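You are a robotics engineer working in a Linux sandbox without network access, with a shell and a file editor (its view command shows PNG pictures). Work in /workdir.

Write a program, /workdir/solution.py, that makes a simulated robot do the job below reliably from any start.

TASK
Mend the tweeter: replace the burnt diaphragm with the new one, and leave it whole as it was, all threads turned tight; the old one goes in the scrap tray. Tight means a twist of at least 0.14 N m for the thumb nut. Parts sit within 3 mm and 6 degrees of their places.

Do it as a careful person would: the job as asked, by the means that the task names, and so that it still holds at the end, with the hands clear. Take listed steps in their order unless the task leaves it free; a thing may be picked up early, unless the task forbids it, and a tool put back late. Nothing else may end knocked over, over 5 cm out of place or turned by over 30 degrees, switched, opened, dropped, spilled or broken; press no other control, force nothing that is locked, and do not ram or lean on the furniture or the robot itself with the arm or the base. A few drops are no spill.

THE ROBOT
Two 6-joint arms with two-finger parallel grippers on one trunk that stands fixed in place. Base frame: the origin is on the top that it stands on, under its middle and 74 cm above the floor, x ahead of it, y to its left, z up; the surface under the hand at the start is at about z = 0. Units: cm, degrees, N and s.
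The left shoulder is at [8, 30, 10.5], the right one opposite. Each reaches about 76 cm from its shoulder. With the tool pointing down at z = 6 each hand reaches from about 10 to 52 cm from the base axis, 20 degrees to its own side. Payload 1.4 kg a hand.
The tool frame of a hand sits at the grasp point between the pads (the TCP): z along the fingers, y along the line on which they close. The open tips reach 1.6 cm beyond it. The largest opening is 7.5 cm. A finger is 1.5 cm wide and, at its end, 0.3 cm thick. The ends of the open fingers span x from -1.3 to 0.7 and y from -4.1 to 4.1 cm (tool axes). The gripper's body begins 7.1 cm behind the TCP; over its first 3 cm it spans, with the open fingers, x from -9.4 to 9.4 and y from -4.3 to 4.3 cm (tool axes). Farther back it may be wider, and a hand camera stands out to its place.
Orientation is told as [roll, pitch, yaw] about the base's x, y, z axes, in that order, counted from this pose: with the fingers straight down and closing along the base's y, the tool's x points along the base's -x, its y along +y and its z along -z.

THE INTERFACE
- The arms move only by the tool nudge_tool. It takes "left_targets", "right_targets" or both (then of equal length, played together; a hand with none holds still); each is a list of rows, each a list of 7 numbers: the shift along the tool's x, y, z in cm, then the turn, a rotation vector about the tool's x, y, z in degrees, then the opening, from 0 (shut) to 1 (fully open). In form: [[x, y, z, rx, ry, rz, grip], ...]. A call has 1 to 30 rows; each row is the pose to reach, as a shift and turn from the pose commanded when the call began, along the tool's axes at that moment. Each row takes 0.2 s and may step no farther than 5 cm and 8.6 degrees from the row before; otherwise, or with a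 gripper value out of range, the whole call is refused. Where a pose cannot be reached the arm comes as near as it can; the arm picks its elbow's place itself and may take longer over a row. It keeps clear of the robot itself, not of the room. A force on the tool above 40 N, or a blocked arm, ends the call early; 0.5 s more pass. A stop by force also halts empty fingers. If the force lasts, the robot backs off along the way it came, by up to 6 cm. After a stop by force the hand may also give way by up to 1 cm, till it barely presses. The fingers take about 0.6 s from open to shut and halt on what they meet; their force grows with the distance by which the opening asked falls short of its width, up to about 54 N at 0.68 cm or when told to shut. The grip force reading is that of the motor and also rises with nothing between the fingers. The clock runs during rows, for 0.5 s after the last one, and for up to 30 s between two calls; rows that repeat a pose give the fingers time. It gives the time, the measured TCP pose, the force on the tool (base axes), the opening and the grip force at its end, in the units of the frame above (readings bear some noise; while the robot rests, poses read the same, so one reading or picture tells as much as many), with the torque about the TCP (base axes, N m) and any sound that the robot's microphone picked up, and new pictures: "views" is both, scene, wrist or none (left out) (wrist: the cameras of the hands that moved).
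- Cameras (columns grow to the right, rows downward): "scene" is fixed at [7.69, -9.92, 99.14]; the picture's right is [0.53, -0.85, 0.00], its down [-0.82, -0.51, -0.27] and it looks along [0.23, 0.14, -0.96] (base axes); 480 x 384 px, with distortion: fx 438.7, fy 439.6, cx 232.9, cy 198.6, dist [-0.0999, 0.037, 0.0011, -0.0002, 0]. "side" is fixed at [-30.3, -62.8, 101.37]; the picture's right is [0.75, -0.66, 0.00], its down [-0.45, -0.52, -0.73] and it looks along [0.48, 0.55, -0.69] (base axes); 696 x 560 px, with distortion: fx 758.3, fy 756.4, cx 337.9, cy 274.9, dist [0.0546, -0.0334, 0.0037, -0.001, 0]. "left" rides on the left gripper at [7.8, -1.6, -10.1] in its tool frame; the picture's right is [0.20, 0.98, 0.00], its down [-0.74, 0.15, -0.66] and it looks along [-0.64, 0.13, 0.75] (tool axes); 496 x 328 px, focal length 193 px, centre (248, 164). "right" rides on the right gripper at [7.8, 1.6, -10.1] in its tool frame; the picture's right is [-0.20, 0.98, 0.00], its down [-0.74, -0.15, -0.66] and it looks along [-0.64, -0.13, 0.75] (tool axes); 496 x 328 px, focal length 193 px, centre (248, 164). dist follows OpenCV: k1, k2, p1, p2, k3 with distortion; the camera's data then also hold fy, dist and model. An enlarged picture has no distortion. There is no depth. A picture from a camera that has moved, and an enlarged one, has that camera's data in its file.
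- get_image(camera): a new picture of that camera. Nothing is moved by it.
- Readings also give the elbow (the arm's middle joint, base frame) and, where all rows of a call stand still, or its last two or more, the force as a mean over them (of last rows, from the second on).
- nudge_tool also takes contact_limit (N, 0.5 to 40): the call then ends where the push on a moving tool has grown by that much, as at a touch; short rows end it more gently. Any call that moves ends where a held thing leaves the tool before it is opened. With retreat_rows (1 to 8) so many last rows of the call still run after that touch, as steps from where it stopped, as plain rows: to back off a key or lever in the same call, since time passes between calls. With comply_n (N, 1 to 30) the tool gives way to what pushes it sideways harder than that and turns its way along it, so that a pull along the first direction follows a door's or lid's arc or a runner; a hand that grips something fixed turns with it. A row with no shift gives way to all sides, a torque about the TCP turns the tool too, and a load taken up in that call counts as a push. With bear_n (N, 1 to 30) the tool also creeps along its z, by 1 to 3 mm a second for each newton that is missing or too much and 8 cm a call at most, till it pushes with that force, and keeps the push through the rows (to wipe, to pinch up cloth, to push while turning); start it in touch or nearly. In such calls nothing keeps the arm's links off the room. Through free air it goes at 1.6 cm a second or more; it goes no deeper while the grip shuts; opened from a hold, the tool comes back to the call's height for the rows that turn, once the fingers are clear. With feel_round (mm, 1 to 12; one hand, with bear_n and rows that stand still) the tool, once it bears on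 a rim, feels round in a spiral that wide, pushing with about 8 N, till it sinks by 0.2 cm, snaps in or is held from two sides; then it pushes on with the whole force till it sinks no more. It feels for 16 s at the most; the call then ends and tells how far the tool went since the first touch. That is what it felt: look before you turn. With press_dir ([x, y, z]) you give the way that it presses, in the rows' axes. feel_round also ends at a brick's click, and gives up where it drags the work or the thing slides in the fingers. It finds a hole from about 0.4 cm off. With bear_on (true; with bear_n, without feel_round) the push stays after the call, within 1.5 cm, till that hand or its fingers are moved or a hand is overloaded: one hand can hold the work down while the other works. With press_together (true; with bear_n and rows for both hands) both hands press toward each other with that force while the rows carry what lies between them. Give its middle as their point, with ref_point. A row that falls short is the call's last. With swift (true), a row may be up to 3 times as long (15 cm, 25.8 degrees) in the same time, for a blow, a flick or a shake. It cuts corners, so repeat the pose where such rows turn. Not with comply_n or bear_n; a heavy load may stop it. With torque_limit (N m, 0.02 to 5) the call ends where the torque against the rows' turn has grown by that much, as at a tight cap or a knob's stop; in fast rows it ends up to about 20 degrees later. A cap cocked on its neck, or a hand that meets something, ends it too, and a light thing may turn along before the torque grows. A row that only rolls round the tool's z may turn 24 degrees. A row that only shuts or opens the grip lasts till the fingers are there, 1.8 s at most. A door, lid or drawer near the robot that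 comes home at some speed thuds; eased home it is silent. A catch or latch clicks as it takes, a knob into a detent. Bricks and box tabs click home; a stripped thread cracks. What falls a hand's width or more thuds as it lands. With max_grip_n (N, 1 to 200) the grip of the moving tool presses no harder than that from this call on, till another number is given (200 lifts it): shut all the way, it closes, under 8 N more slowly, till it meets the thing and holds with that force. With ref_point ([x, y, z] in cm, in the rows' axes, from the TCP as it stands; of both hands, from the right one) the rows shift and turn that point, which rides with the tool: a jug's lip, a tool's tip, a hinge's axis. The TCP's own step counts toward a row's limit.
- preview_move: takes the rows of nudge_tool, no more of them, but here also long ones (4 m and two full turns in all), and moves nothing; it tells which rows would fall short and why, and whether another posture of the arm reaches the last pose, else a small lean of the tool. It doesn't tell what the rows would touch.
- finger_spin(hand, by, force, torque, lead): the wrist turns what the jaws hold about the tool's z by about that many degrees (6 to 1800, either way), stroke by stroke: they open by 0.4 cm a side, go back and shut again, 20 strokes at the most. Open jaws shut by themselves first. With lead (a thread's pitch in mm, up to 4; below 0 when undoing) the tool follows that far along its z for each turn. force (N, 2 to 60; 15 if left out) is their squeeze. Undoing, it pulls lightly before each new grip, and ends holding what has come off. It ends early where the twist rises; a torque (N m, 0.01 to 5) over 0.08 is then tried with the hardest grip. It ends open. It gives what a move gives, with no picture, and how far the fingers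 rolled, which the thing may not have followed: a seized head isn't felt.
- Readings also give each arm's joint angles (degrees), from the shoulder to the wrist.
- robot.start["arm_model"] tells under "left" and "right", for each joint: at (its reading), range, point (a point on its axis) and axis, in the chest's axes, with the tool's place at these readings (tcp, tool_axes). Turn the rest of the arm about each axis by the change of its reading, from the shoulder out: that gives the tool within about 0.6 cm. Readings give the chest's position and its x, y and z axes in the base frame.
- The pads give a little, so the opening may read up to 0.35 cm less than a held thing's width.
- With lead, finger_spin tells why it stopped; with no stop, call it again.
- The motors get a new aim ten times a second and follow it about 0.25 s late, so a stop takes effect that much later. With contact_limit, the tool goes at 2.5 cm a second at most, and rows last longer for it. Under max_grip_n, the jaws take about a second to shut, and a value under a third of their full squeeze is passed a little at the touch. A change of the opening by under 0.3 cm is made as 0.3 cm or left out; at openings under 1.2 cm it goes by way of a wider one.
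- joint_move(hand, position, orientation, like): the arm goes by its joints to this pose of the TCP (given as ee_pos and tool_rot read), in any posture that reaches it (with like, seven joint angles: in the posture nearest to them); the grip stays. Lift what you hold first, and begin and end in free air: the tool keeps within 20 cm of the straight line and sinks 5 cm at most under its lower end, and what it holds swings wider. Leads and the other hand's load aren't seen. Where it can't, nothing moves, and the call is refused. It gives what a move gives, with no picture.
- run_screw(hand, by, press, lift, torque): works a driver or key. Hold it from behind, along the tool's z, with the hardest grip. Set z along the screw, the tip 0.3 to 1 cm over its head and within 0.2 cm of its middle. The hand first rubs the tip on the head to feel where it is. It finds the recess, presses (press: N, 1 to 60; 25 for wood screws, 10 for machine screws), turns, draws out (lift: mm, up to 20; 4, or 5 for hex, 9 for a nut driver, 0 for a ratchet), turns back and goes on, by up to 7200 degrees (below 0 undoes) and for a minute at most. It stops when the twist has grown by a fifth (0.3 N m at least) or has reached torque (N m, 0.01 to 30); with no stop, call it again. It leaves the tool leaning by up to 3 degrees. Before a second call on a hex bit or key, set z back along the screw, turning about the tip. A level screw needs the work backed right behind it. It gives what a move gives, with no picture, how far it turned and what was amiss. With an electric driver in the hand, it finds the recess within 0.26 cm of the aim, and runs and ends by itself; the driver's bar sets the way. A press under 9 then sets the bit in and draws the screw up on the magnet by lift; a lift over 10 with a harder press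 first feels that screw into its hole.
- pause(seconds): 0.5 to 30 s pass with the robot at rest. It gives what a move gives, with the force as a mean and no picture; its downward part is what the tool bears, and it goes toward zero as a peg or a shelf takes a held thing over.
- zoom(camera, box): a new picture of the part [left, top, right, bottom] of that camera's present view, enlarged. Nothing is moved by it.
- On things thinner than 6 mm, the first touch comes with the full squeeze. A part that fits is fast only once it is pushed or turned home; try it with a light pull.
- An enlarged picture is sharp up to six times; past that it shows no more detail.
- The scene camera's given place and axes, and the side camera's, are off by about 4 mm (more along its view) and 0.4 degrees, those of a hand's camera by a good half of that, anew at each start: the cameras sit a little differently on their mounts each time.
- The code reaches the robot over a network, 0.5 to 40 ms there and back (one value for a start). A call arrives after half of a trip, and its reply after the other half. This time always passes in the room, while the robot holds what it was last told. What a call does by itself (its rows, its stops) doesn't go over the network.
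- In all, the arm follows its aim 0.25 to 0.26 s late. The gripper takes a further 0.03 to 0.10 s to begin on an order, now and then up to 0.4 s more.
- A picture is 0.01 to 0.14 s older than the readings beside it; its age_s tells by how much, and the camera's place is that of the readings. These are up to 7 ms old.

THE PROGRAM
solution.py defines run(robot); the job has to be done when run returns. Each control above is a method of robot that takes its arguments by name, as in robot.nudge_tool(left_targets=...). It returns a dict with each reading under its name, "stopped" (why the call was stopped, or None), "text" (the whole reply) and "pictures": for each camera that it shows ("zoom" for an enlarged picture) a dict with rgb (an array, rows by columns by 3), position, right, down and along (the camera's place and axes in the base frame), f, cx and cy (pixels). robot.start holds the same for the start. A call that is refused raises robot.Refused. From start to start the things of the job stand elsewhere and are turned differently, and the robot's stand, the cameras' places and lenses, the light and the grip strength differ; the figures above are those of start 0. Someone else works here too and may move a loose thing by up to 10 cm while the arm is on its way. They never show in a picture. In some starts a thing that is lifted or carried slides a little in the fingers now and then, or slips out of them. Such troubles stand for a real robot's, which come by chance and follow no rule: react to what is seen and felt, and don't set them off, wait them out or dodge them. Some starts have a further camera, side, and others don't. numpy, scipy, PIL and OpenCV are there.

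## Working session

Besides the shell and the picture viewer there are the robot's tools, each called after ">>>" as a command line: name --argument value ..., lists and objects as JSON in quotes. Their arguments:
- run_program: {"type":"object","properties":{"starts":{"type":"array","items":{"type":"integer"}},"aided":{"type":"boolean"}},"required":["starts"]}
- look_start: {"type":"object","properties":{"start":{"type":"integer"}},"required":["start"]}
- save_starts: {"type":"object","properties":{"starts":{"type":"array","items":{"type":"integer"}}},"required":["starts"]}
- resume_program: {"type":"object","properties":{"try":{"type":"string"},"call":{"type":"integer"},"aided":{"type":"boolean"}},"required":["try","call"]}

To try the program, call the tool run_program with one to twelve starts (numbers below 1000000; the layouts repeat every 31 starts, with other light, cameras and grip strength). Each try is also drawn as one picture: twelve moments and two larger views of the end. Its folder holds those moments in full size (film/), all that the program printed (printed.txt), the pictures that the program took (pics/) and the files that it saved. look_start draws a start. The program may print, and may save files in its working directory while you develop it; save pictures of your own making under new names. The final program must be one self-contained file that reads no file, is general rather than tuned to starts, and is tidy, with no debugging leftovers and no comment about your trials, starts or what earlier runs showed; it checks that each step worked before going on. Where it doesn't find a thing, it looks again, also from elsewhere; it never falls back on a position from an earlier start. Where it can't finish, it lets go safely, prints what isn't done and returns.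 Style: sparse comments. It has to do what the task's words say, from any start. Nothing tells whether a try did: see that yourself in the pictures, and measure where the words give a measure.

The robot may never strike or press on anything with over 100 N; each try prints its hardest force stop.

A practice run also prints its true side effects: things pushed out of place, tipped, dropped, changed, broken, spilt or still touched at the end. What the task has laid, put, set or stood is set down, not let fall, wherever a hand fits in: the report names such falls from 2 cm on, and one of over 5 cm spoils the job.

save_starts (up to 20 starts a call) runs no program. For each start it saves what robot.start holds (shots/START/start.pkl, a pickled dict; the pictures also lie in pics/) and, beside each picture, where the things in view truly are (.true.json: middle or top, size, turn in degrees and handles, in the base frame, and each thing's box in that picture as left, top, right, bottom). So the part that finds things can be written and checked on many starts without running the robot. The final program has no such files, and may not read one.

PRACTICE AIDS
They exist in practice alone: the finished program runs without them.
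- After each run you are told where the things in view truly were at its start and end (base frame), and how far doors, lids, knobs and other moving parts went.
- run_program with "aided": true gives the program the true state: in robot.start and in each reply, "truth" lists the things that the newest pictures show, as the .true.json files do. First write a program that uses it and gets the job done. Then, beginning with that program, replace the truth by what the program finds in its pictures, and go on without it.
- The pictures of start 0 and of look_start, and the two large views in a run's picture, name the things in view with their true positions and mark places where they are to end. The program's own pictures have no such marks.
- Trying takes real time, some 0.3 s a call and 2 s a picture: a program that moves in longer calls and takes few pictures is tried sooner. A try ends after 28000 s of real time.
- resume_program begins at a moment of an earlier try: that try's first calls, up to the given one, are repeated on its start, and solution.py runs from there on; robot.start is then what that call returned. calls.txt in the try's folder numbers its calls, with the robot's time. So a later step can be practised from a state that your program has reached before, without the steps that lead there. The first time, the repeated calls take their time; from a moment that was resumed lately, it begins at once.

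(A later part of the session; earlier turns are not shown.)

>>> run_program --starts '[403,406,408,411,413,416,419,421,424,427,429,432]'

```text
start 403: the program ran to its end; ended at 967 s after 589 calls; force stops 0; side effects: none; picture: runs/050_start403/film.png
truly, at the start (base frame, cm): new diaphragm middle [25.0, 18.8, 2.1], turned -33.0 degrees; back cover middle [32.0, 2.5, 8.5], turned -90.0 degrees; thumb nut middle [28.9, -1.5, 9.6], turned -90.0 degrees; thumb nut middle [35.8, 2.5, 9.6], turned -90.0 degrees; thumb nut middle [28.9, 6.5, 9.6], turned -90.0 degrees; scrap tray top [35.2, -19.0, 1.5], turned -93.0 degrees; scrap tray middle [35.2, -19.0, 2.4], turned -93.0 degrees; tweeter magnet middle [31.2, 2.5, 5.6], turned -90.0 degrees; tweeter leaflet middle [57.8, 5.0, 13.3], turned -90.0 degrees; brown job board middle [30.7, 2.5, 1.0], turned -90.0 degrees
truly, at the end (base frame, cm): back cover middle [32.1, 2.5, 8.5], turned -90.0 degrees; thumb nut middle [28.9, -1.5, 9.6], turned -113.0 degrees; thumb nut middle [35.8, 2.5, 9.6], turned -112.0 degrees; thumb nut middle [28.9, 6.5, 9.6], turned 119.0 degrees; burnt diaphragm middle [35.5, -19.2, 2.5], turned -78.0 degrees; scrap tray top [35.2, -19.0, 1.5], turned -93.0 degrees; valve carton middle [16.2, -90.8, 1.2], turned -10.0 degrees; scrap tray middle [35.2, -19.0, 2.4], turned -93.0 degrees
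The tweeter is mended.

start 406: the program ran to its end; ended at 956 s after 594 calls; force stops 0; side effects: none; picture: runs/050_start406/film.png
truly, at the start (base frame, cm): new diaphragm middle [26.1, 14.7, 2.1], turned -71.0 degrees; back cover middle [32.0, 2.5, 8.5], turned -90.0 degrees; thumb nut middle [28.9, -1.5, 9.6], turned -90.0 degrees; thumb nut middle [35.8, 2.5, 9.6], turned -90.0 degrees; thumb nut middle [28.9, 6.5, 9.6], turned -90.0 degrees; scrap tray top [35.2, -19.0, 1.5], turned -93.0 degrees; scrap tray middle [35.2, -19.0, 2.4], turned -93.0 degrees; tweeter magnet middle [31.2, 2.5, 5.6], turned -90.0 degrees; brown job board middle [30.7, 2.5, 1.0], turned -90.0 degrees; tweeter leaflet middle [57.0, 1.0, 13.3], turned -91.0 degrees
truly, at the end (base frame, cm): back cover middle [32.1, 2.5, 8.5], turned -90.0 degrees; thumb nut middle [28.9, -1.5, 9.6], turned -166.0 degrees; thumb nut middle [35.8, 2.5, 9.6], turned -173.0 degrees; thumb nut middle [28.9, 6.5, 9.6], turned -162.0 degrees; burnt diaphragm middle [35.6, -19.1, 2.5], turned -71.0 degrees; scrap tray top [35.2, -19.0, 1.5], turned -93.0 degrees; valve carton middle [16.2, -90.8, 1.2], turned -10.0 degrees; scrap tray middle [35.2, -19.0, 2.4], turned -93.0 degrees
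The tweeter is mended.

start 408: the program ran to its end; ended at 975 s after 607 calls; force stops 0; side effects: none; picture: runs/050_start408/film.png
truly, at the start (base frame, cm): new diaphragm middle [25.9, 20.0, 2.1], turned -116.0 degrees; back cover middle [32.0, 2.5, 8.5], turned -90.0 degrees; thumb nut middle [28.9, -1.5, 9.6], turned -90.0 degrees; thumb nut middle [35.8, 2.5, 9.6], turned -90.0 degrees; thumb nut middle [28.9, 6.5, 9.6], turned -90.0 degrees; scrap tray top [35.2, -19.0, 1.5], turned -93.0 degrees; scrap tray middle [35.2, -19.0, 2.4], turned -93.0 degrees; tweeter magnet middle [31.2, 2.5, 5.6], turned -90.0 degrees; brown job board middle [30.7, 2.5, 1.0], turned -90.0 degrees; tweeter leaflet middle [56.0, 2.5, 13.3], turned -90.0 degrees
truly, at the end (base frame, cm): back cover middle [32.0, 2.5, 8.5], turned -91.0 degrees; thumb nut middle [28.8, -1.4, 9.6], turned -146.0 degrees; thumb nut middle [35.8, 2.5, 9.6], turned -156.0 degrees; thumb nut middle [28.9, 6.5, 9.6], turned 149.0 degrees; burnt diaphragm middle [36.7, -20.1, 2.5], turned -20.0 degrees; scrap tray top [35.3, -19.0, 1.5], turned -94.0 degrees; valve carton middle [16.2, -90.8, 1.2], turned -10.0 degrees; scrap tray middle [35.3, -19.0, 2.4], turned -94.0 degrees
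The tweeter is mended.

start 411: the program ran to its end; ended at 958 s after 591 calls; force stops 0; side effects: none; picture: runs/050_start411/film.png
truly, at the start (base frame, cm): new diaphragm middle [27.4, 15.0, 2.1], turned -148.0 degrees; back cover middle [32.0, 2.5, 8.5], turned -90.0 degrees; thumb nut middle [28.9, -1.5, 9.6], turned -90.0 degrees; thumb nut middle [35.8, 2.5, 9.6], turned -90.0 degrees; thumb nut middle [28.9, 6.5, 9.6], turned -90.0 degrees; scrap tray top [35.2, -19.0, 1.5], turned -93.0 degrees; scrap tray middle [35.2, -19.0, 2.4], turned -93.0 degrees; tweeter magnet middle [31.2, 2.5, 5.6], turned -90.0 degrees; brown job board middle [30.7, 2.5, 1.0], turned -90.0 degrees; tweeter leaflet middle [57.0, 3.3, 13.3], turned -90.0 degrees
truly, at the end (base frame, cm): back cover middle [32.1, 2.5, 8.5], turned -90.0 degrees; thumb nut middle [28.9, -1.5, 9.6], turned 131.0 degrees; thumb nut middle [35.8, 2.5, 9.6], turned 138.0 degrees; thumb nut middle [28.9, 6.5, 9.6], turned -163.0 degrees; burnt diaphragm middle [35.8, -18.8, 2.5], turned -78.0 degrees; scrap tray top [35.2, -19.0, 1.5], turned -93.0 degrees; valve carton middle [16.2, -90.8, 1.2], turned -10.0 degrees; scrap tray middle [35.2, -19.0, 2.4], turned -93.0 degrees
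The tweeter is mended.

start 413: the program ran to its end; ended at 957 s after 568 calls; force stops 0; side effects: none; picture: runs/050_start413/film.png
truly, at the start (base frame, cm): new diaphragm middle [33.4, 5.6, 2.1], turned -32.0 degrees; back cover middle [37.0, -7.5, 8.5], turned -90.0 degrees; thumb nut middle [33.9, -11.5, 9.6], turned -90.0 degrees; thumb nut middle [40.8, -7.5, 9.6], turned -90.0 degrees; thumb nut middle [33.9, -3.5, 9.6], turned -90.0 degrees; scrap tray top [37.1, -20.9, 1.5], turned 4.0 degrees; scrap tray middle [37.1, -20.9, 2.4], turned 4.0 degrees; tweeter magnet middle [36.2, -7.5, 5.6], turned -90.0 degrees; brown job board middle [35.7, -7.5, 1.0], turned -90.0 degrees; tweeter leaflet middle [61.4, -6.8, 13.3], turned -90.0 degrees
truly, at the end (base frame, cm): back cover middle [37.0, -7.5, 8.5], turned -90.0 degrees; thumb nut middle [33.9, -11.5, 9.6], turned -128.0 degrees; thumb nut middle [40.8, -7.5, 9.6], turned -124.0 degrees; thumb nut middle [33.9, -3.5, 9.6], turned -40.0 degrees; burnt diaphragm middle [37.1, -20.7, 2.5], turned -20.0 degrees; scrap tray top [37.1, -20.9, 1.5], turned 4.0 degrees; scrap tray middle [37.1, -20.9, 2.4], turned 4.0 degrees; valve carton middle [21.2, -100.8, 1.2], turned -10.0 degrees
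The tweeter is mended.

start 416: the program ran to its end; ended at 917 s after 578 calls; force stops 0; side effects: none; picture: runs/050_start416/film.png
truly, at the start (base frame, cm): new diaphragm middle [40.1, 39.7, 2.1], turned 12.0 degrees; back cover middle [32.0, 12.5, 8.5], turned -90.0 degrees; thumb nut middle [28.9, 8.5, 9.6], turned -90.0 degrees; thumb nut middle [35.8, 12.5, 9.6], turned -90.0 degrees; thumb nut middle [28.9, 16.5, 9.6], turned -90.0 degrees; scrap tray top [35.2, -9.0, 1.5], turned -93.0 degrees; tweeter magnet middle [31.2, 12.5, 5.6], turned -90.0 degrees; brown job board middle [30.7, 12.5, 1.0], turned -90.0 degrees; tweeter leaflet middle [57.9, 13.1, 13.3], turned -90.0 degrees; scrap tray middle [35.2, -9.0, 2.4], turned -93.0 degrees
truly, at the end (base frame, cm): back cover middle [32.1, 12.5, 8.5], turned -90.0 degrees; thumb nut middle [28.9, 8.5, 9.6], turned 119.0 degrees; thumb nut middle [35.8, 12.5, 9.6], turned -145.0 degrees; thumb nut middle [28.9, 16.5, 9.6], turned -146.0 degrees; burnt diaphragm middle [35.9, -9.1, 2.5], turned -120.0 degrees; scrap tray top [35.2, -9.0, 1.5], turned -93.0 degrees; valve carton middle [16.2, -80.8, 1.2], turned -10.0 degrees; brown mailer left inner wall middle [4.7, -90.7, 0.2], turned to -0.0 degrees (shut 90.0, open 0.0); brown mailer left wall top middle [4.7, -93.8, 0.2], turned to -0.0 degrees (shut 90.0, open 0.0); brown mailer left back ear middle [12.6, -98.1, 0.2], turned to 0.0 degrees (shut 90.0, open 0.0)
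truly, parts that move: brown mailer left inner wall turns from 90 (shut) to 0 (open) degrees: -0 at the start, -0 to -0 on the way, -0 at the end; brown mailer left lid wing turns from 90 (shut) to 0 (open) degrees: 0 at the start, 0 to 0 on the way, 0 at the end; brown mailer left wall top turns from 90 (shut) to 0 (open) degrees: -0 at the start, -0 to -0 on the way, -0 at the end; brown mailer left back ear turns from 90 (shut) to 0 (open) degrees: 0 at the start, 0 to 0 on the way, 0 at the end
the new diaphragm slipped out of the fingers
The tweeter is mended.

start 419: the program ran to its end; ended at 933 s after 537 calls; force stops 0; side effects: none; picture: runs/050_start419/film.png
truly, at the start (base frame, cm): new diaphragm middle [39.8, 14.2, 2.2], turned 14.0 degrees; back cover middle [32.0, -7.5, 8.5], turned -90.0 degrees; thumb nut middle [28.9, -11.5, 9.6], turned -90.0 degrees; thumb nut middle [35.8, -7.5, 9.6], turned -90.0 degrees; thumb nut middle [28.9, -3.5, 9.6], turned -90.0 degrees; scrap tray top [35.2, -29.0, 1.5], turned -93.0 degrees; scrap tray middle [35.2, -29.0, 2.4], turned -93.0 degrees; tweeter magnet middle [31.2, -7.5, 5.6], turned -90.0 degrees; tweeter leaflet middle [56.5, -9.0, 13.3], turned -90.0 degrees; brown job board middle [30.7, -7.5, 1.0], turned -90.0 degrees
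truly, at the end (base frame, cm): new diaphragm middle [31.3, -7.4, 7.1], turned 27.0 degrees; back cover middle [32.1, -7.5, 8.5], turned -90.0 degrees; thumb nut middle [28.9, -11.5, 9.6], turned -163.0 degrees; thumb nut middle [35.8, -7.5, 9.6], turned -143.0 degrees; thumb nut middle [28.9, -3.5, 9.6], turned -138.0 degrees; burnt diaphragm middle [35.5, -29.0, 2.5], turned -85.0 degrees; scrap tray top [35.2, -29.0, 1.5], turned -93.0 degrees; scrap tray middle [35.2, -29.0, 2.4], turned -93.0 degrees; valve carton middle [16.2, -100.8, 1.2], turned -10.0 degrees
The tweeter is mended.

start 421: the program ran to its end; ended at 900 s after 531 calls; force stops 0; side effects: none; picture: runs/050_start421/film.png
truly, at the start (base frame, cm): new diaphragm middle [31.5, 38.2, 2.1], turned 12.0 degrees; back cover middle [32.0, 12.5, 8.5], turned -90.0 degrees; thumb nut middle [28.9, 8.5, 9.6], turned -90.0 degrees; thumb nut middle [35.8, 12.5, 9.6], turned -90.0 degrees; thumb nut middle [28.9, 16.5, 9.6], turned -90.0 degrees; scrap tray top [35.2, -9.0, 1.5], turned -93.0 degrees; tweeter magnet middle [31.2, 12.5, 5.6], turned -90.0 degrees; brown job board middle [30.7, 12.5, 1.0], turned -90.0 degrees; scrap tray middle [35.2, -9.0, 2.4], turned -93.0 degrees; tweeter leaflet middle [56.9, 10.0, 13.3], turned -89.0 degrees
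truly, at the end (base frame, cm): back cover middle [32.0, 12.5, 8.5], turned -90.0 degrees; thumb nut middle [28.9, 8.5, 9.6], turned 164.0 degrees; thumb nut middle [35.8, 12.5, 9.6], turned -147.0 degrees; thumb nut middle [28.9, 16.5, 9.6], turned -147.0 degrees; burnt diaphragm middle [35.7, -9.1, 2.5], turned -123.0 degrees; scrap tray top [35.2, -9.0, 1.5], turned -93.0 degrees; valve carton middle [16.2, -80.8, 1.2], turned -10.0 degrees; brown mailer left inner wall middle [4.7, -90.7, 0.2], turned to -0.0 degrees (shut 90.0, open 0.0); brown mailer left wall top middle [4.7, -93.8, 0.2], turned to -0.0 degrees (shut 90.0, open 0.0); brown mailer left back ear middle [12.6, -98.1, 0.2], turned to 0.0 degrees (shut 90.0, open 0.0)
truly, parts that move: brown mailer left inner wall turns from 90 (shut) to 0 (open) degrees: -0 at the start, -0 to -0 on the way, -0 at the end; brown mailer left lid wing turns from 90 (shut) to 0 (open) degrees: 0 at the start, 0 to 0 on the way, 0 at the end; brown mailer left back ear turns from 90 (shut) to 0 (open) degrees: 0 at the start, 0 to 0 on the way, 0 at the end; brown mailer left wall top turns from 90 (shut) to 0 (open) degrees: -0 at the start, -0 to -0 on the way, -0 at the end
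The tweeter is mended.

start 424: the program ran to its end; ended at 914 s after 576 calls; force stops 0; side effects: none; picture: runs/050_start424/film.png
truly, at the start (base frame, cm): new diaphragm middle [33.7, 14.3, 2.1], turned 143.0 degrees; back cover middle [32.0, 2.5, 8.5], turned -90.0 degrees; thumb nut middle [28.9, -1.5, 9.6], turned -90.0 degrees; thumb nut middle [35.8, 2.5, 9.6], turned -90.0 degrees; thumb nut middle [28.9, 6.5, 9.6], turned -90.0 degrees; scrap tray top [35.2, -19.0, 1.5], turned -93.0 degrees; scrap tray middle [35.2, -19.0, 2.4], turned -93.0 degrees; tweeter magnet middle [31.2, 2.5, 5.6], turned -90.0 degrees; brown job board middle [30.7, 2.5, 1.0], turned -90.0 degrees; tweeter leaflet middle [56.5, 3.0, 13.3], turned -91.0 degrees
truly, at the end (base frame, cm): new diaphragm middle [31.2, 2.5, 7.1], turned 155.0 degrees; back cover middle [32.1, 2.5, 8.5], turned -90.0 degrees; thumb nut middle [28.9, -1.5, 9.6], turned -95.0 degrees; thumb nut middle [35.8, 2.5, 9.6], turned -165.0 degrees; thumb nut middle [28.9, 6.5, 9.6], turned -162.0 degrees; burnt diaphragm middle [35.6, -18.9, 2.5], turned -77.0 degrees; scrap tray top [35.2, -19.0, 1.5], turned -93.0 degrees; valve carton middle [16.2, -90.8, 1.2], turned -10.0 degrees; scrap tray middle [35.2, -19.0, 2.4], turned -93.0 degrees
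The tweeter is mended.

start 427: the program ran to its end; ended at 957 s after 583 calls; force stops 0; side effects: none; picture: runs/050_start427/film.png
truly, at the start (base frame, cm): new diaphragm middle [45.7, 22.3, 2.1], turned 175.0 degrees; back cover middle [37.0, 7.5, 8.5], turned -90.0 degrees; thumb nut middle [33.9, 3.5, 9.6], turned -90.0 degrees; thumb nut middle [40.8, 7.5, 9.6], turned -90.0 degrees; thumb nut middle [33.9, 11.5, 9.6], turned -90.0 degrees; scrap tray top [40.2, -14.0, 1.5], turned -93.0 degrees; scrap tray middle [40.2, -14.0, 2.4], turned -93.0 degrees; tweeter magnet middle [36.2, 7.5, 5.6], turned -90.0 degrees; brown job board middle [35.7, 7.5, 1.0], turned -90.0 degrees; tweeter leaflet middle [61.7, 5.0, 13.3], turned -89.0 degrees
truly, at the end (base frame, cm): new diaphragm middle [36.1, 7.6, 7.1], turned -174.0 degrees; back cover middle [37.0, 7.5, 8.5], turned -90.0 degrees; thumb nut middle [33.9, 3.5, 9.6], turned -119.0 degrees; thumb nut middle [40.8, 7.5, 9.6], turned -143.0 degrees; thumb nut middle [33.9, 11.5, 9.6], turned -147.0 degrees; burnt diaphragm middle [41.0, -13.9, 2.5], turned -124.0 degrees; scrap tray top [40.2, -14.0, 1.5], turned -93.0 degrees; valve carton middle [21.2, -85.8, 1.2], turned -10.0 degrees; brown mailer left inner wall middle [9.7, -95.7, 0.2], turned to -0.0 degrees (shut 90.0, open 0.0)
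truly, parts that move: brown mailer left inner wall turns from 90 (shut) to 0 (open) degrees: -0 at the start, -0 to -0 on the way, -0 at the end
The tweeter is mended.

start 429: the program ran to its end; ended at 965 s after 606 calls; force stops 0; side effects: none; picture: runs/050_start429/film.png
truly, at the start (base frame, cm): new diaphragm middle [32.1, 26.2, 2.2], turned 167.0 degrees; back cover middle [32.0, 2.5, 8.5], turned -90.0 degrees; thumb nut middle [28.9, -1.5, 9.6], turned -90.0 degrees; thumb nut middle [35.8, 2.5, 9.6], turned -90.0 degrees; thumb nut middle [28.9, 6.5, 9.6], turned -90.0 degrees; scrap tray top [35.2, -19.0, 1.5], turned -93.0 degrees; scrap tray middle [35.2, -19.0, 2.4], turned -93.0 degrees; tweeter magnet middle [31.2, 2.5, 5.6], turned -90.0 degrees; brown job board middle [30.7, 2.5, 1.0], turned -90.0 degrees; tweeter leaflet middle [57.2, 1.6, 13.3], turned -92.0 degrees
truly, at the end (base frame, cm): new diaphragm middle [31.2, 2.5, 7.1], turned 135.0 degrees; back cover middle [32.0, 2.6, 8.5], turned -90.0 degrees; thumb nut middle [28.9, -1.5, 9.6], turned -175.0 degrees; thumb nut middle [35.8, 2.5, 9.6], turned -49.0 degrees; thumb nut middle [28.9, 6.5, 9.6], turned -161.0 degrees; burnt diaphragm middle [35.5, -18.7, 2.5], turned -68.0 degrees; scrap tray top [35.2, -19.0, 1.5], turned -93.0 degrees; valve carton middle [16.2, -90.8, 1.2], turned -10.0 degrees; scrap tray middle [35.2, -19.0, 2.4], turned -93.0 degrees
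the new diaphragm is not where it was
The tweeter is mended.

start 432: the program ran to its end; ended at 581 s after 336 calls; force stops 0; side effects: none; picture: runs/050_start432/film.png
truly, at the start (base frame, cm): new diaphragm middle [44.9, 6.9, 2.1], turned 38.0 degrees; back cover middle [37.0, -7.5, 8.5], turned -90.0 degrees; thumb nut middle [33.9, -11.5, 9.6], turned -90.0 degrees; thumb nut middle [40.8, -7.5, 9.6], turned -90.0 degrees; thumb nut middle [33.9, -3.5, 9.6], turned -90.0 degrees; scrap tray top [40.2, -29.0, 1.5], turned -93.0 degrees; scrap tray middle [40.2, -29.0, 2.4], turned -93.0 degrees; tweeter magnet middle [36.2, -7.5, 5.6], turned -90.0 degrees; brown job board middle [35.7, -7.5, 1.0], turned -90.0 degrees; tweeter leaflet middle [62.7, -10.5, 13.3], turned -90.0 degrees
truly, at the end (base frame, cm): new diaphragm middle [36.3, -7.5, 7.1], turned 90.0 degrees; back cover middle [37.0, -7.5, 8.5], turned -90.0 degrees; thumb nut middle [38.2, -18.0, 1.8], turned -127.0 degrees; thumb nut middle [43.8, -7.8, 1.8], turned -85.0 degrees; thumb nut middle [26.9, -1.6, 1.8], turned -173.0 degrees; burnt diaphragm middle [40.5, -29.1, 2.5], turned -88.0 degrees; scrap tray top [40.2, -29.0, 1.5], turned -93.0 degrees; scrap tray middle [40.2, -29.0, 2.4], turned -93.0 degrees
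the thumb nut 1 is not where it was
no hand could take the thumb nut 1 where it lay
no hand could take the thumb nut 1 where it lay
no hand could take the thumb nut 1 where it lay
no hand could take the thumb nut 1 where it lay
no hand could take the thumb nut 1 where it lay
no hand could take the thumb nut 1 where it lay
no hand could take the thumb nut 1 where it lay
no hand could take the thumb nut 1 where it lay
no hand could take the thumb nut 1 where it lay
no hand could take the thumb nut 1 where it lay
no hand could take the thumb nut 1 where it lay
no hand could take the thumb nut 1 where it lay
no hand could take the thumb nut 1 where it lay
no hand could take the thumb nut 1 where it lay
no hand could take the thumb nut 1 where it lay
no hand could take the thumb nut 1 where it lay
no hand could take the thumb nut 1 where it lay
no hand could take the thumb nut 1 where it lay
no hand could take the thumb nut 1 where it lay
no hand could take the thumb nut 1 where it lay
Not done: the thumb nut 1 is not tight; the thumb nut 2 is not tight; the thumb nut 3 is not tight
```

```bash
cd /workdir && ls && wc -l src/* && ls runs | tail -20
```

```text
__pycache__
bare.png
blob.sh
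dr.py
ed.py
exp
final.sh
lg.sh
lint.py
mk.sh
mock.py
mont.py
nut.py
off.py
pics
pk.py
runs
sh.sh
shots
show.py
sol_021.py
sol_026.py
sol_046.py
sol_050.py
solution.py
src
src_v0
src_v1
src_v2
src_v3
src_v4
src_v5
src_v6
start0
summ.py
t.py
t2.py
v
  135 src/a_geo.py
  372 src/b_vis.py
  264 src/c_arm.py
   80 src/d_move.py
   64 src/dev.py
  113 src/e_parts.py
  316 src/f_bench.py
  354 src/g_hands.py
  267 src/h_job.py
 1965 total
049_start326
049_start333
049_start335
049_start336
049_start337
049_start338
049_start339
049_start340
050_start403
050_start406
050_start408
050_start411
050_start413
050_start416
050_start419
050_start421
050_start424
050_start427
050_start429
050_start432
```

```bash
cd /workdir && cat src/g_hands.py
```

```text
# ---------------------------------------------------------------- handling

ROLLS = np.arange(-90, 91, 7.5)
STANDOFF = 4.5


class Hands(Eyes):
    """Taking parts up, carrying them and setting them down."""

    def merits(self, arm, part, T, yaws, lean=None):
        """How well the hand is placed at each yaw on the part standing at T."""
        lowest, fingers = apply(T, part.points)[:, 2].min(), hand_points(part.spread)
        room = self.room(part.spread, skip=part, level=lowest + 0.25 if toppled(T) else T[2, 3] + part.tips - 0.05)
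        loose = part.held is None
        rise = part.depth + 1 if T[2, 3] > PLATE_Z - 1 else 2.5
        favourite = (0, 60, -60)[part.misses % 3]
        middle, others = apply(T, part.pivot), np.array([row for row in self.obstacles(part) if row[2] > 0.35])
        span = np.linspace([0, -part.spread / 2, TIP], [0, part.spread / 2, TIP], 12)
        merits = np.full(len(yaws), -np.inf)
        for k, yaw in enumerate(yaws):
            G = part.grasp(T, yaw, lean)
            if loose and (0.15 < abs(G[:3, 1] @ T[:3, 2]) < 0.98 or apply(G, fingers)[:, 2].min() < lowest + 0.05
                          or distance(apply(G, span), others) < -0.1):
                continue
            slack = arm.slack(G)
            slack = min(slack, arm.slack(raised(G, rise)) + 1) if slack > 2.5 else slack
            clear = min(room(raised(G, h)) for h in (0, 1.5, 3)) if slack > 2.5 else 0
            if clear > 0.25 and (G[2, 0] < 0 or distance(arm.wrist(G), others) > 4):
                roll = wrap(yaw - arm.bearing(G[:3, 3]))
                merits[k] = 4 * np.sqrt(min(clear, 2.0)) + 0.15 * min(slack, 8) - abs(roll - favourite) / 60
                merits[k] -= tilt_of(righted(inv(G) @ T)) / 6 if loose and toppled(T) else 0
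                for height in (0, STANDOFF) if T is part.pose and not part.mounted else ():
                    sightline = np.linspace(middle, (raised(G, height) @ arm.mount)[:3, 3], 25)[2:]
                    merits[k] -= 2 * np.clip(0.6 - distance(sightline, others), 0, 1)
        return merits

    def plan(self, part, goal=None):
        """Arm, lean and yaw with which the part is best taken up and brought to the goal; None if with none."""
        plans = []
        for arm in self.arms:
            yaws = arm.bearing(part.pose[:3, 3]) + ROLLS
            for lean in part.leans():
                merits = self.merits(arm, part, part.pose, yaws, lean)
                if goal is not None and merits.max() > -np.inf:
                    if part is self.cover:
                        merits += self.merits(arm, part, goal, yaws + heading_of(goal) - heading_of(part.pose), lean)
                    else:
                        ahead = arm.bearing(goal[:3, 3])
                        beyond = moved(goal, turn([0, 0, ahead]) @ [1.2 * (part is self.old), 0, 0])
                        merits += self.merits(arm, part, goal, ahead + ROLLS, lean).max()
                        merits -= 3 * (arm.slack(part.grasp(beyond, ahead, lean)) < 2.5)
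                merit = merits.max() - (lean / (40 if toppled(part.pose) else 18)) ** 2
                if upturned(part.pose):
                    merit += 20 * (part is self.new and arm is self.main) - (part is self.cover) * lean / 4
                plans.append((merit + (arm is self.main) + (arm is self.active) / 2, arm, lean, yaws[merits.argmax()]))
        best = max(plans, key=lambda plan: plan[0])
        return best[1:] if best[0] > -np.inf else None

    def poise(self, arm, T):
        """T, turned as it suits the hand that holds the part, and the merit of that."""
        yaws = arm.bearing(T[:3, 3]) + ROLLS
        merits = self.merits(arm, arm.load, T, yaws)
        return arm.load.poised(T, yaws[merits.argmax()]), merits.max()

    def hover(self, arm, G, height=STANDOFF):
        above = within_reach(arm, raised(G, height))
        if above is None:
            raise Trouble('the hand cannot reach there')
        self.travel(arm, above)

    def confirm(self, arm, part, reach=1.0, strict=True):
        """Measure the part's place again; how far off it was."""
        if part.mounted:
            self.register(arm)
            return 0.0
        before, seen = part.pose, self.examine(arm, part, part.pose, reach)
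        if seen is not None:
            part.pose = seen
        elif strict:
            part.misses += 1
            part.lose(before)
            raise Trouble(f'the {part.name} is not where it was')
        return max(length(between(before, part.pose)[:2]), 2 * length(before[:3, 2] - part.pose[:3, 2]))

    def pushes(self, part):
        """Arm, first pose and way of each push of the shut fingers that frees the part, the best first."""
        middle, lowest = apply(part.pose, part.pivot), apply(part.pose, part.points)[:, 2].min()
        drums, room = self.obstacles(part), self.room(0, skip=part, level=0)
        ways = {heading: turn([0, 0, heading]) @ [1, 0, 0] for heading in range(0, 360, 15)}
        for heading in sorted(ways, key=lambda heading: -distance((middle + 4 * ways[heading])[None], drums)):
            way = ways[heading] * (part.radius + 4)
            for arm, lean, side, aside in product(self.nearest(middle), (10, -5, 25, -15), (90, -90), (0, 0.5, -0.5)):
                R = downward(heading + side, lean)
                tip = np.r_[middle[:2], lowest + 0.6] + turn([0, 0, heading]) @ [-part.radius - 1, aside, 0]
                G = pose(tip - TIP * R[:, 2], R)
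                poses = [moved(G, way * share) for share in np.linspace(0, 1, 6)]
                if all(room(T) > 0.15 for T in [*poses, raised(G, 3)]) and all(arm.slack(T) > 3 for T in poses):
                    yield arm, G, way

    def dislodge(self, part):
        """Push a part on the board that is too cramped to be taken."""
        arm, G, way = next(self.pushes(part), [None] * 3)
        if arm is None or self.on_tweeter(part):
            return
        log('R push', part.name, arm.side, G[:3, 3] - self.tweeter[:3, 3], way)  #DEV
        self.wake(arm)
        arm.fingers(0, max_grip_n=10)
        self.hover(arm, G)
        self.sight(arm)
        arm.settle(G, 0.15, 1.0, pace=1)
        arm.shift(way, 0.5, contact_limit=10)
        arm.shift(-way / length(way) / 2)
        part.lose(moved(part.pose, way * 0.7))

    def draw_in(self, part):
        """Drag a part from the tray's wall to its middle, with the shut fingers on top of it."""
        top = np.r_[apply(part.pose, part.pivot)[:2], apply(part.pose, part.points)[:, 2].max()]
        arm, way = self.nearest(top)[0], (self.tray[:3, 3] - top) * [1, 1, 0]
        G = pose(top, downward(arm.bearing(top), 20)) @ pose((0, 0, -TIP))
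        part.misses += 1
        self.wake(arm)
        arm.fingers(0, max_grip_n=10)
        self.hover(arm, G)
        arm.settle(raised(G, 0.4), 0.2, 1.5)
        arm.press(2, 8)
        arm.shift(way, 0.5, contact_limit=10)
        arm.rise(2.5, 1.3)
        arm.fingers(part.spread)
        part.lose(moved(part.pose, way))

    def take(self, part, goal=None):
        """Close a hand on the part and lift it; that hand's arm."""
        for _ in range(3):
            plan = self.plan(part, goal) or self.plan(part)
            if plan is None:
                self.dislodge(part)
                raise Trouble(f'no hand could take the {part.name} where it lay')
            arm, lean, yaw = plan
            log('R plan', part.name, arm.side, lean, yaw - arm.bearing(part.pose[:3, 3]))  #DEV
            self.wake(arm)
            arm.fingers(part.spread)
            self.hover(arm, part.grasp(part.pose, yaw, lean))
            if self.confirm(arm, part, 2.2) < 0.7:
                break
        arm.settle(raised(part.grasp(part.pose, yaw, lean), 1.5), 0.25, 0.8, pace=1.5)
        self.confirm(arm, part)
        for _ in range(2):
            arm.settle(part.grasp(part.pose, yaw, lean), 0.1, 0.7, pace=1)
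            if self.confirm(arm, part, strict=False) < 0.2:
                break
        log('R took', part.name, between(part.grasp(part.pose, yaw, lean), arm.pose))  #DEV
        arm.fingers(0, max_grip_n=part.force)
        self.expect_grip(arm, part)
        rise = part.depth + 1 if self.on_tweeter(part) else 1.5
        self.lift(arm, part, inv(arm.pose) @ part.pose, rise)
        return arm

    def expect_grip(self, arm, part):
        if abs(arm.gap - part.width) > (part.width / 2 if toppled(part.pose) else 0.45):
            part.misses += 1
            part.lose(part.pose)
            arm.fingers(max(part.spread, arm.gap + 0.5))
            raise Trouble(f'the fingers missed the {part.name}')

    def lift(self, arm, part, held, rise):
        arm.load, part.held, part.pose = part, held, None
        part.mounted, part.tightened = False, 0
        arm.grip = arm.gap
        arm.rise(rise, 0.6)
        self.in_hand(arm)

    def let_go(self, arm, T):
        part, arm.load = arm.load, None
        part.pose, part.held = T, None
        arm.fingers(part.spread)
        arm.rise(2.5, 1.3)

    def set_down(self, arm, T):
        part = arm.load
        self.in_hand(arm)
        arm.settle(raised(T @ inv(part.held), 0.9), 0.2, 1.0)
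        for force in (3, 4, 5):
            before = arm.pose[2, 3]
            arm.press(force, 8)
            log('R down', part.name, between(T, arm.pose @ part.held))  #DEV
            if force > 3 and before - arm.pose[2, 3] < 0.15:
                break
        above = (arm.pose @ part.held)[2, 3] - T[2, 3]
        if above > 0.75:
            self.rule_out(T[:3, 3], part.radius)
            raise Trouble(f'something lies under the {part.name}')
        self.let_go(arm, raised(T, above))
        if tilt_of(T) > 5 or (part.misses and part in self.nuts):
            part.lose(T)
        else:
            self.confirm(arm, part)

    def spots(self, arm, part, drums, near):
        """Places on the bare board for the part: first those with room to spare, nearest first."""
        clear = cv2.distanceTransform(np.uint8(self.bare), cv2.DIST_L2, 5)[::5, ::5] * CELL
        wanted = max(part.radius + 0.5, 3)
        places, cramped = GRID[::5, ::5][clear > 0.72 * wanted], clear[clear > 0.72 * wanted] < wanted
        for k in np.argsort(np.linalg.norm(places - near[:2], axis=1) + 15 * cramped):
            place = np.r_[places[k], 0]
            if (distance(place[None], drums) > part.radius + (1 if part is self.cover else 2.5)
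                    and length(places[k] - arm.chain.foot) < 55):
                yield place

    def cover_spot(self, near):
        """An obstacle that keeps room on the board for the cover."""
        arm, cover = self.main, self.cover
        for place in self.spots(arm, cover, self.obstacles(), near):
            T = cover.standing(pose(place), BOARD_Z)
            if self.merits(arm, cover, T, arm.bearing(place) + ROLLS[::3], 10).max() > 5:
                return [[*place[:2], cover.radius + 0.5, 0, LOOSE_Z]]
        return []

    def spot(self, arm):
        """Where the held part is best put aside."""
        part, drums, middle = arm.load, self.obstacles(), self.tweeter[:3, 3]
        inward = turn([0, 0, arm.bearing(middle)]) @ [-1, 0, 0]
        if self.cover.mounted and not self.new.mounted:
            drums = np.vstack([drums, *self.cover_spot(middle + 8 * inward)])
        attitude = part.standing(righted(part.held), BOARD_Z)
        best = None, -np.inf
        for k, place in enumerate(self.spots(arm, part, drums, (arm.pose @ part.held)[:3, 3] + 2 * inward)):
            best = max(best, self.poise(arm, moved(attitude, place)), key=lambda option: option[1])
            if best[1] > 6 - k / 20:
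                break
        if best[0] is None:
            raise Trouble(f'there is no room to put the {part.name} down')
        log('R spot', part.name, best[0][:3, 3] - self.tweeter[:3, 3], tilt_of(best[0]), best[1], k)  #DEV
        return best[0]

    def park(self, arm):
        """Put the held part down on the board."""
        for _ in range(5):
            T = self.spot(arm)
            self.hover(arm, T @ inv(arm.load.held))
            if self.is_bare(arm, T[:3, 3], max(arm.load.radius, 2.2)):
                return self.set_down(arm, T)
        raise Trouble(f'no bare place is seen for the {arm.load.name}')

    def rolls(self, arm):
        """Each place at which the held part can be rolled over, with the hand's poses for it."""
        part = arm.load
        empty, laden = self.room(arm.gap), self.room(arm.gap, part)
        tracks = [part.rolling(lean) for lean in (60, 50, 40)]
        handy = np.r_[arm.chain.foot, 0] + turn([0, 0, arm.bearing(arm.pose[:3, 3])]) @ [32, 0, 0]
        for place in self.spots(arm, part, self.obstacles(), handy):
            for track, roll in product(tracks, (0, 30, -30, 60, -60, 90, -90)):
                path = [upright(place, arm.bearing(place) + roll) @ G for G in track]
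                if laden(path[0], 0) > 0.5 and all(empty(G) > 1.2 and arm.slack(G) > 3 for G in path[::-4]):
                    yield place, path

    def overturn(self, arm):
        """Stand the held part on its edge and roll it over between the fingers."""
        part = arm.load
        place, path = next(self.rolls(arm), [None] * 2)
        if path is None:
            raise Trouble(f'there is no room to turn the {part.name} over')
        log('R roll', part.name, place - self.tweeter[:3, 3], tilt_of(path[0]), tilt_of(path[0] @ part.held), len(path), path[0][:3, 3], path[-1][:3, 3])  #DEV
        self.hover(arm, path[0], 2.5)
        arm.settle(raised(path[0], 0.7), 0.2, 1.0)
        arm.press(4, 10)
        arm.fingers(0, max_grip_n=6)
        side_shot(self.rig, place + [0, 0, 4], 11, 'roll'); snap(arm.look(), 'roll')  #DEV
        arm.follow([raised(path[0], 0.3), *path], contact_limit=15)
        side_shot(self.rig, place + [0, 0, 4], 11, 'roll'); snap(arm.look(), 'roll')  #DEV
        self.let_go(arm, None)
        part.lose(upright(place, heading_of(self.tweeter)))

    def tippings(self, arm, middle):
        """Each lean and way of the hand that take the held diaphragm's middle round the tweeter's edge."""
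        empty, laden = self.room(arm.gap), self.room(arm.gap, arm.load)
        arc = [[5.6, 0, PLATE_Z] + turn([0, angle, 0]) @ [2.35, 0, 0.45] for angle in range(0, 73, 8)]
        for lean, heading, side in product((20, 15), (60, 45, 75, 30, 90), (1, -1)):
            frame = self.tweeter @ upright([0, 0, 0], side * heading)
            path = [frame @ pose(point, downward(0, lean)) @ pose(-middle) for point in [arc[0] + [0, 0, 1.5], *arc]]
            if laden(path[0]) > 0.3 and all(empty(G) > 0.3 and arm.slack(G) > 3 for G in path[::-1]):
                yield lean, path

    def tip_over(self, arm):
        """Turn the held diaphragm between the fingers by resting its rim on the tweeter's edge."""
        part = arm.load
        middle = apply(part.held, [0, 0, 0.45])
        lean, path = next(self.tippings(arm, middle), [None] * 2)
        part.misses += 1
        if path is None:
            raise Trouble(f'there is no room to turn the {part.name} over')
        log('R tip', arm.side, lean, path[0][:3, 3] - self.tweeter[:3, 3], path[-1][:3, 3] - self.tweeter[:3, 3])  #DEV
        self.hover(arm, path[0], 2)
        self.register(arm)
        arm.settle(path[0], 0.1, 1.0)
        arm.fingers(0, max_grip_n=8)
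        arm.follow([*path, path[-1]], contact_limit=15)
        side_shot(self.rig, arm.pose[:3, 3], 9, 'tip'); snap(arm.look(), 'tip')  #DEV
        arm.fingers(0, max_grip_n=part.force)
        arm.rise(5, 1.0)
        for angle in (60, 30, 0, -30, -60, 60):
            part.held = pose(middle, turn([0, lean + angle, 0])) @ pose((0, 0, -0.45))
            if self.in_hand(arm):
                break

    def height(self, arm, T):
        """How far the held part is above T, by fresh pictures."""
        self.sight(arm)
        self.in_hand(arm)
        return (arm.pose @ arm.load.held)[2, 3] - T[2, 3]

    def enter(self, arm, T):
        """Slide the held part straight down into its seat T."""
        part = arm.load
        for attempt in range(4):
            for within in (0.2, 0.06):
                arm.settle(raised(T @ inv(part.held), part.depth + 0.25 + 2 * within), within, 6 * within)
                self.height(arm, T)
            arm.settle(raised(T @ inv(part.held), part.depth + 0.25), 0.05, 0.4, 6)
            log('R above', part.name, between(raised(T, part.depth), arm.pose @ part.held))  #DEV
            arm.shift([0, 0, -0.8], pace=0.2)
            sunk = part.depth - self.height(arm, T)
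            log('R enter', part.name, between(raised(T, part.depth), arm.pose @ part.held), arm.value('force'))  #DEV
            if sunk < 0.3 and attempt:
                arm.press(6, 3, feel_round=3)
                sunk = part.depth - self.height(arm, T)
                log('R felt', part.name, between(raised(T, part.depth), arm.pose @ part.held), self.rig.state['stopped'])  #DEV
            if sunk > 0.3:
                break
            arm.shift([0, 0, 1.0])
        else:
            part.misses += 1
            raise Trouble(f'the {part.name} does not enter its seat')
        for height in np.arange(part.depth - 1.3, 0.2, -0.85):
            arm.settle(raised(T @ inv(part.held), height), 0.3, 2, tries=1, pace=0.5)
        for force in (4, 8):
            arm.press(force, 6)
            height = self.height(arm, T)
            log('R seated', part.name, between(T, arm.pose @ part.held))  #DEV
            if height < 0.2:
                return
        raise Trouble(f'the {part.name} does not go home')

    def sits(self, arm, part, play=0.0):
        """Look whether the part is in its seat, or at most this much above it."""
        T = part.pose
        self.register(arm)
        seen = self.examine(arm, part, T)
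        if seen is None:
            return False
        off = inv(self.home(part)) @ seen
        log('R sits', part.name, off[:3, 3], tilt_of(off))  #DEV
        return length(off[:2, 3]) < 0.25 and off[2, 3] < 0.22 + play and tilt_of(off) < 4 + 12 * play
```

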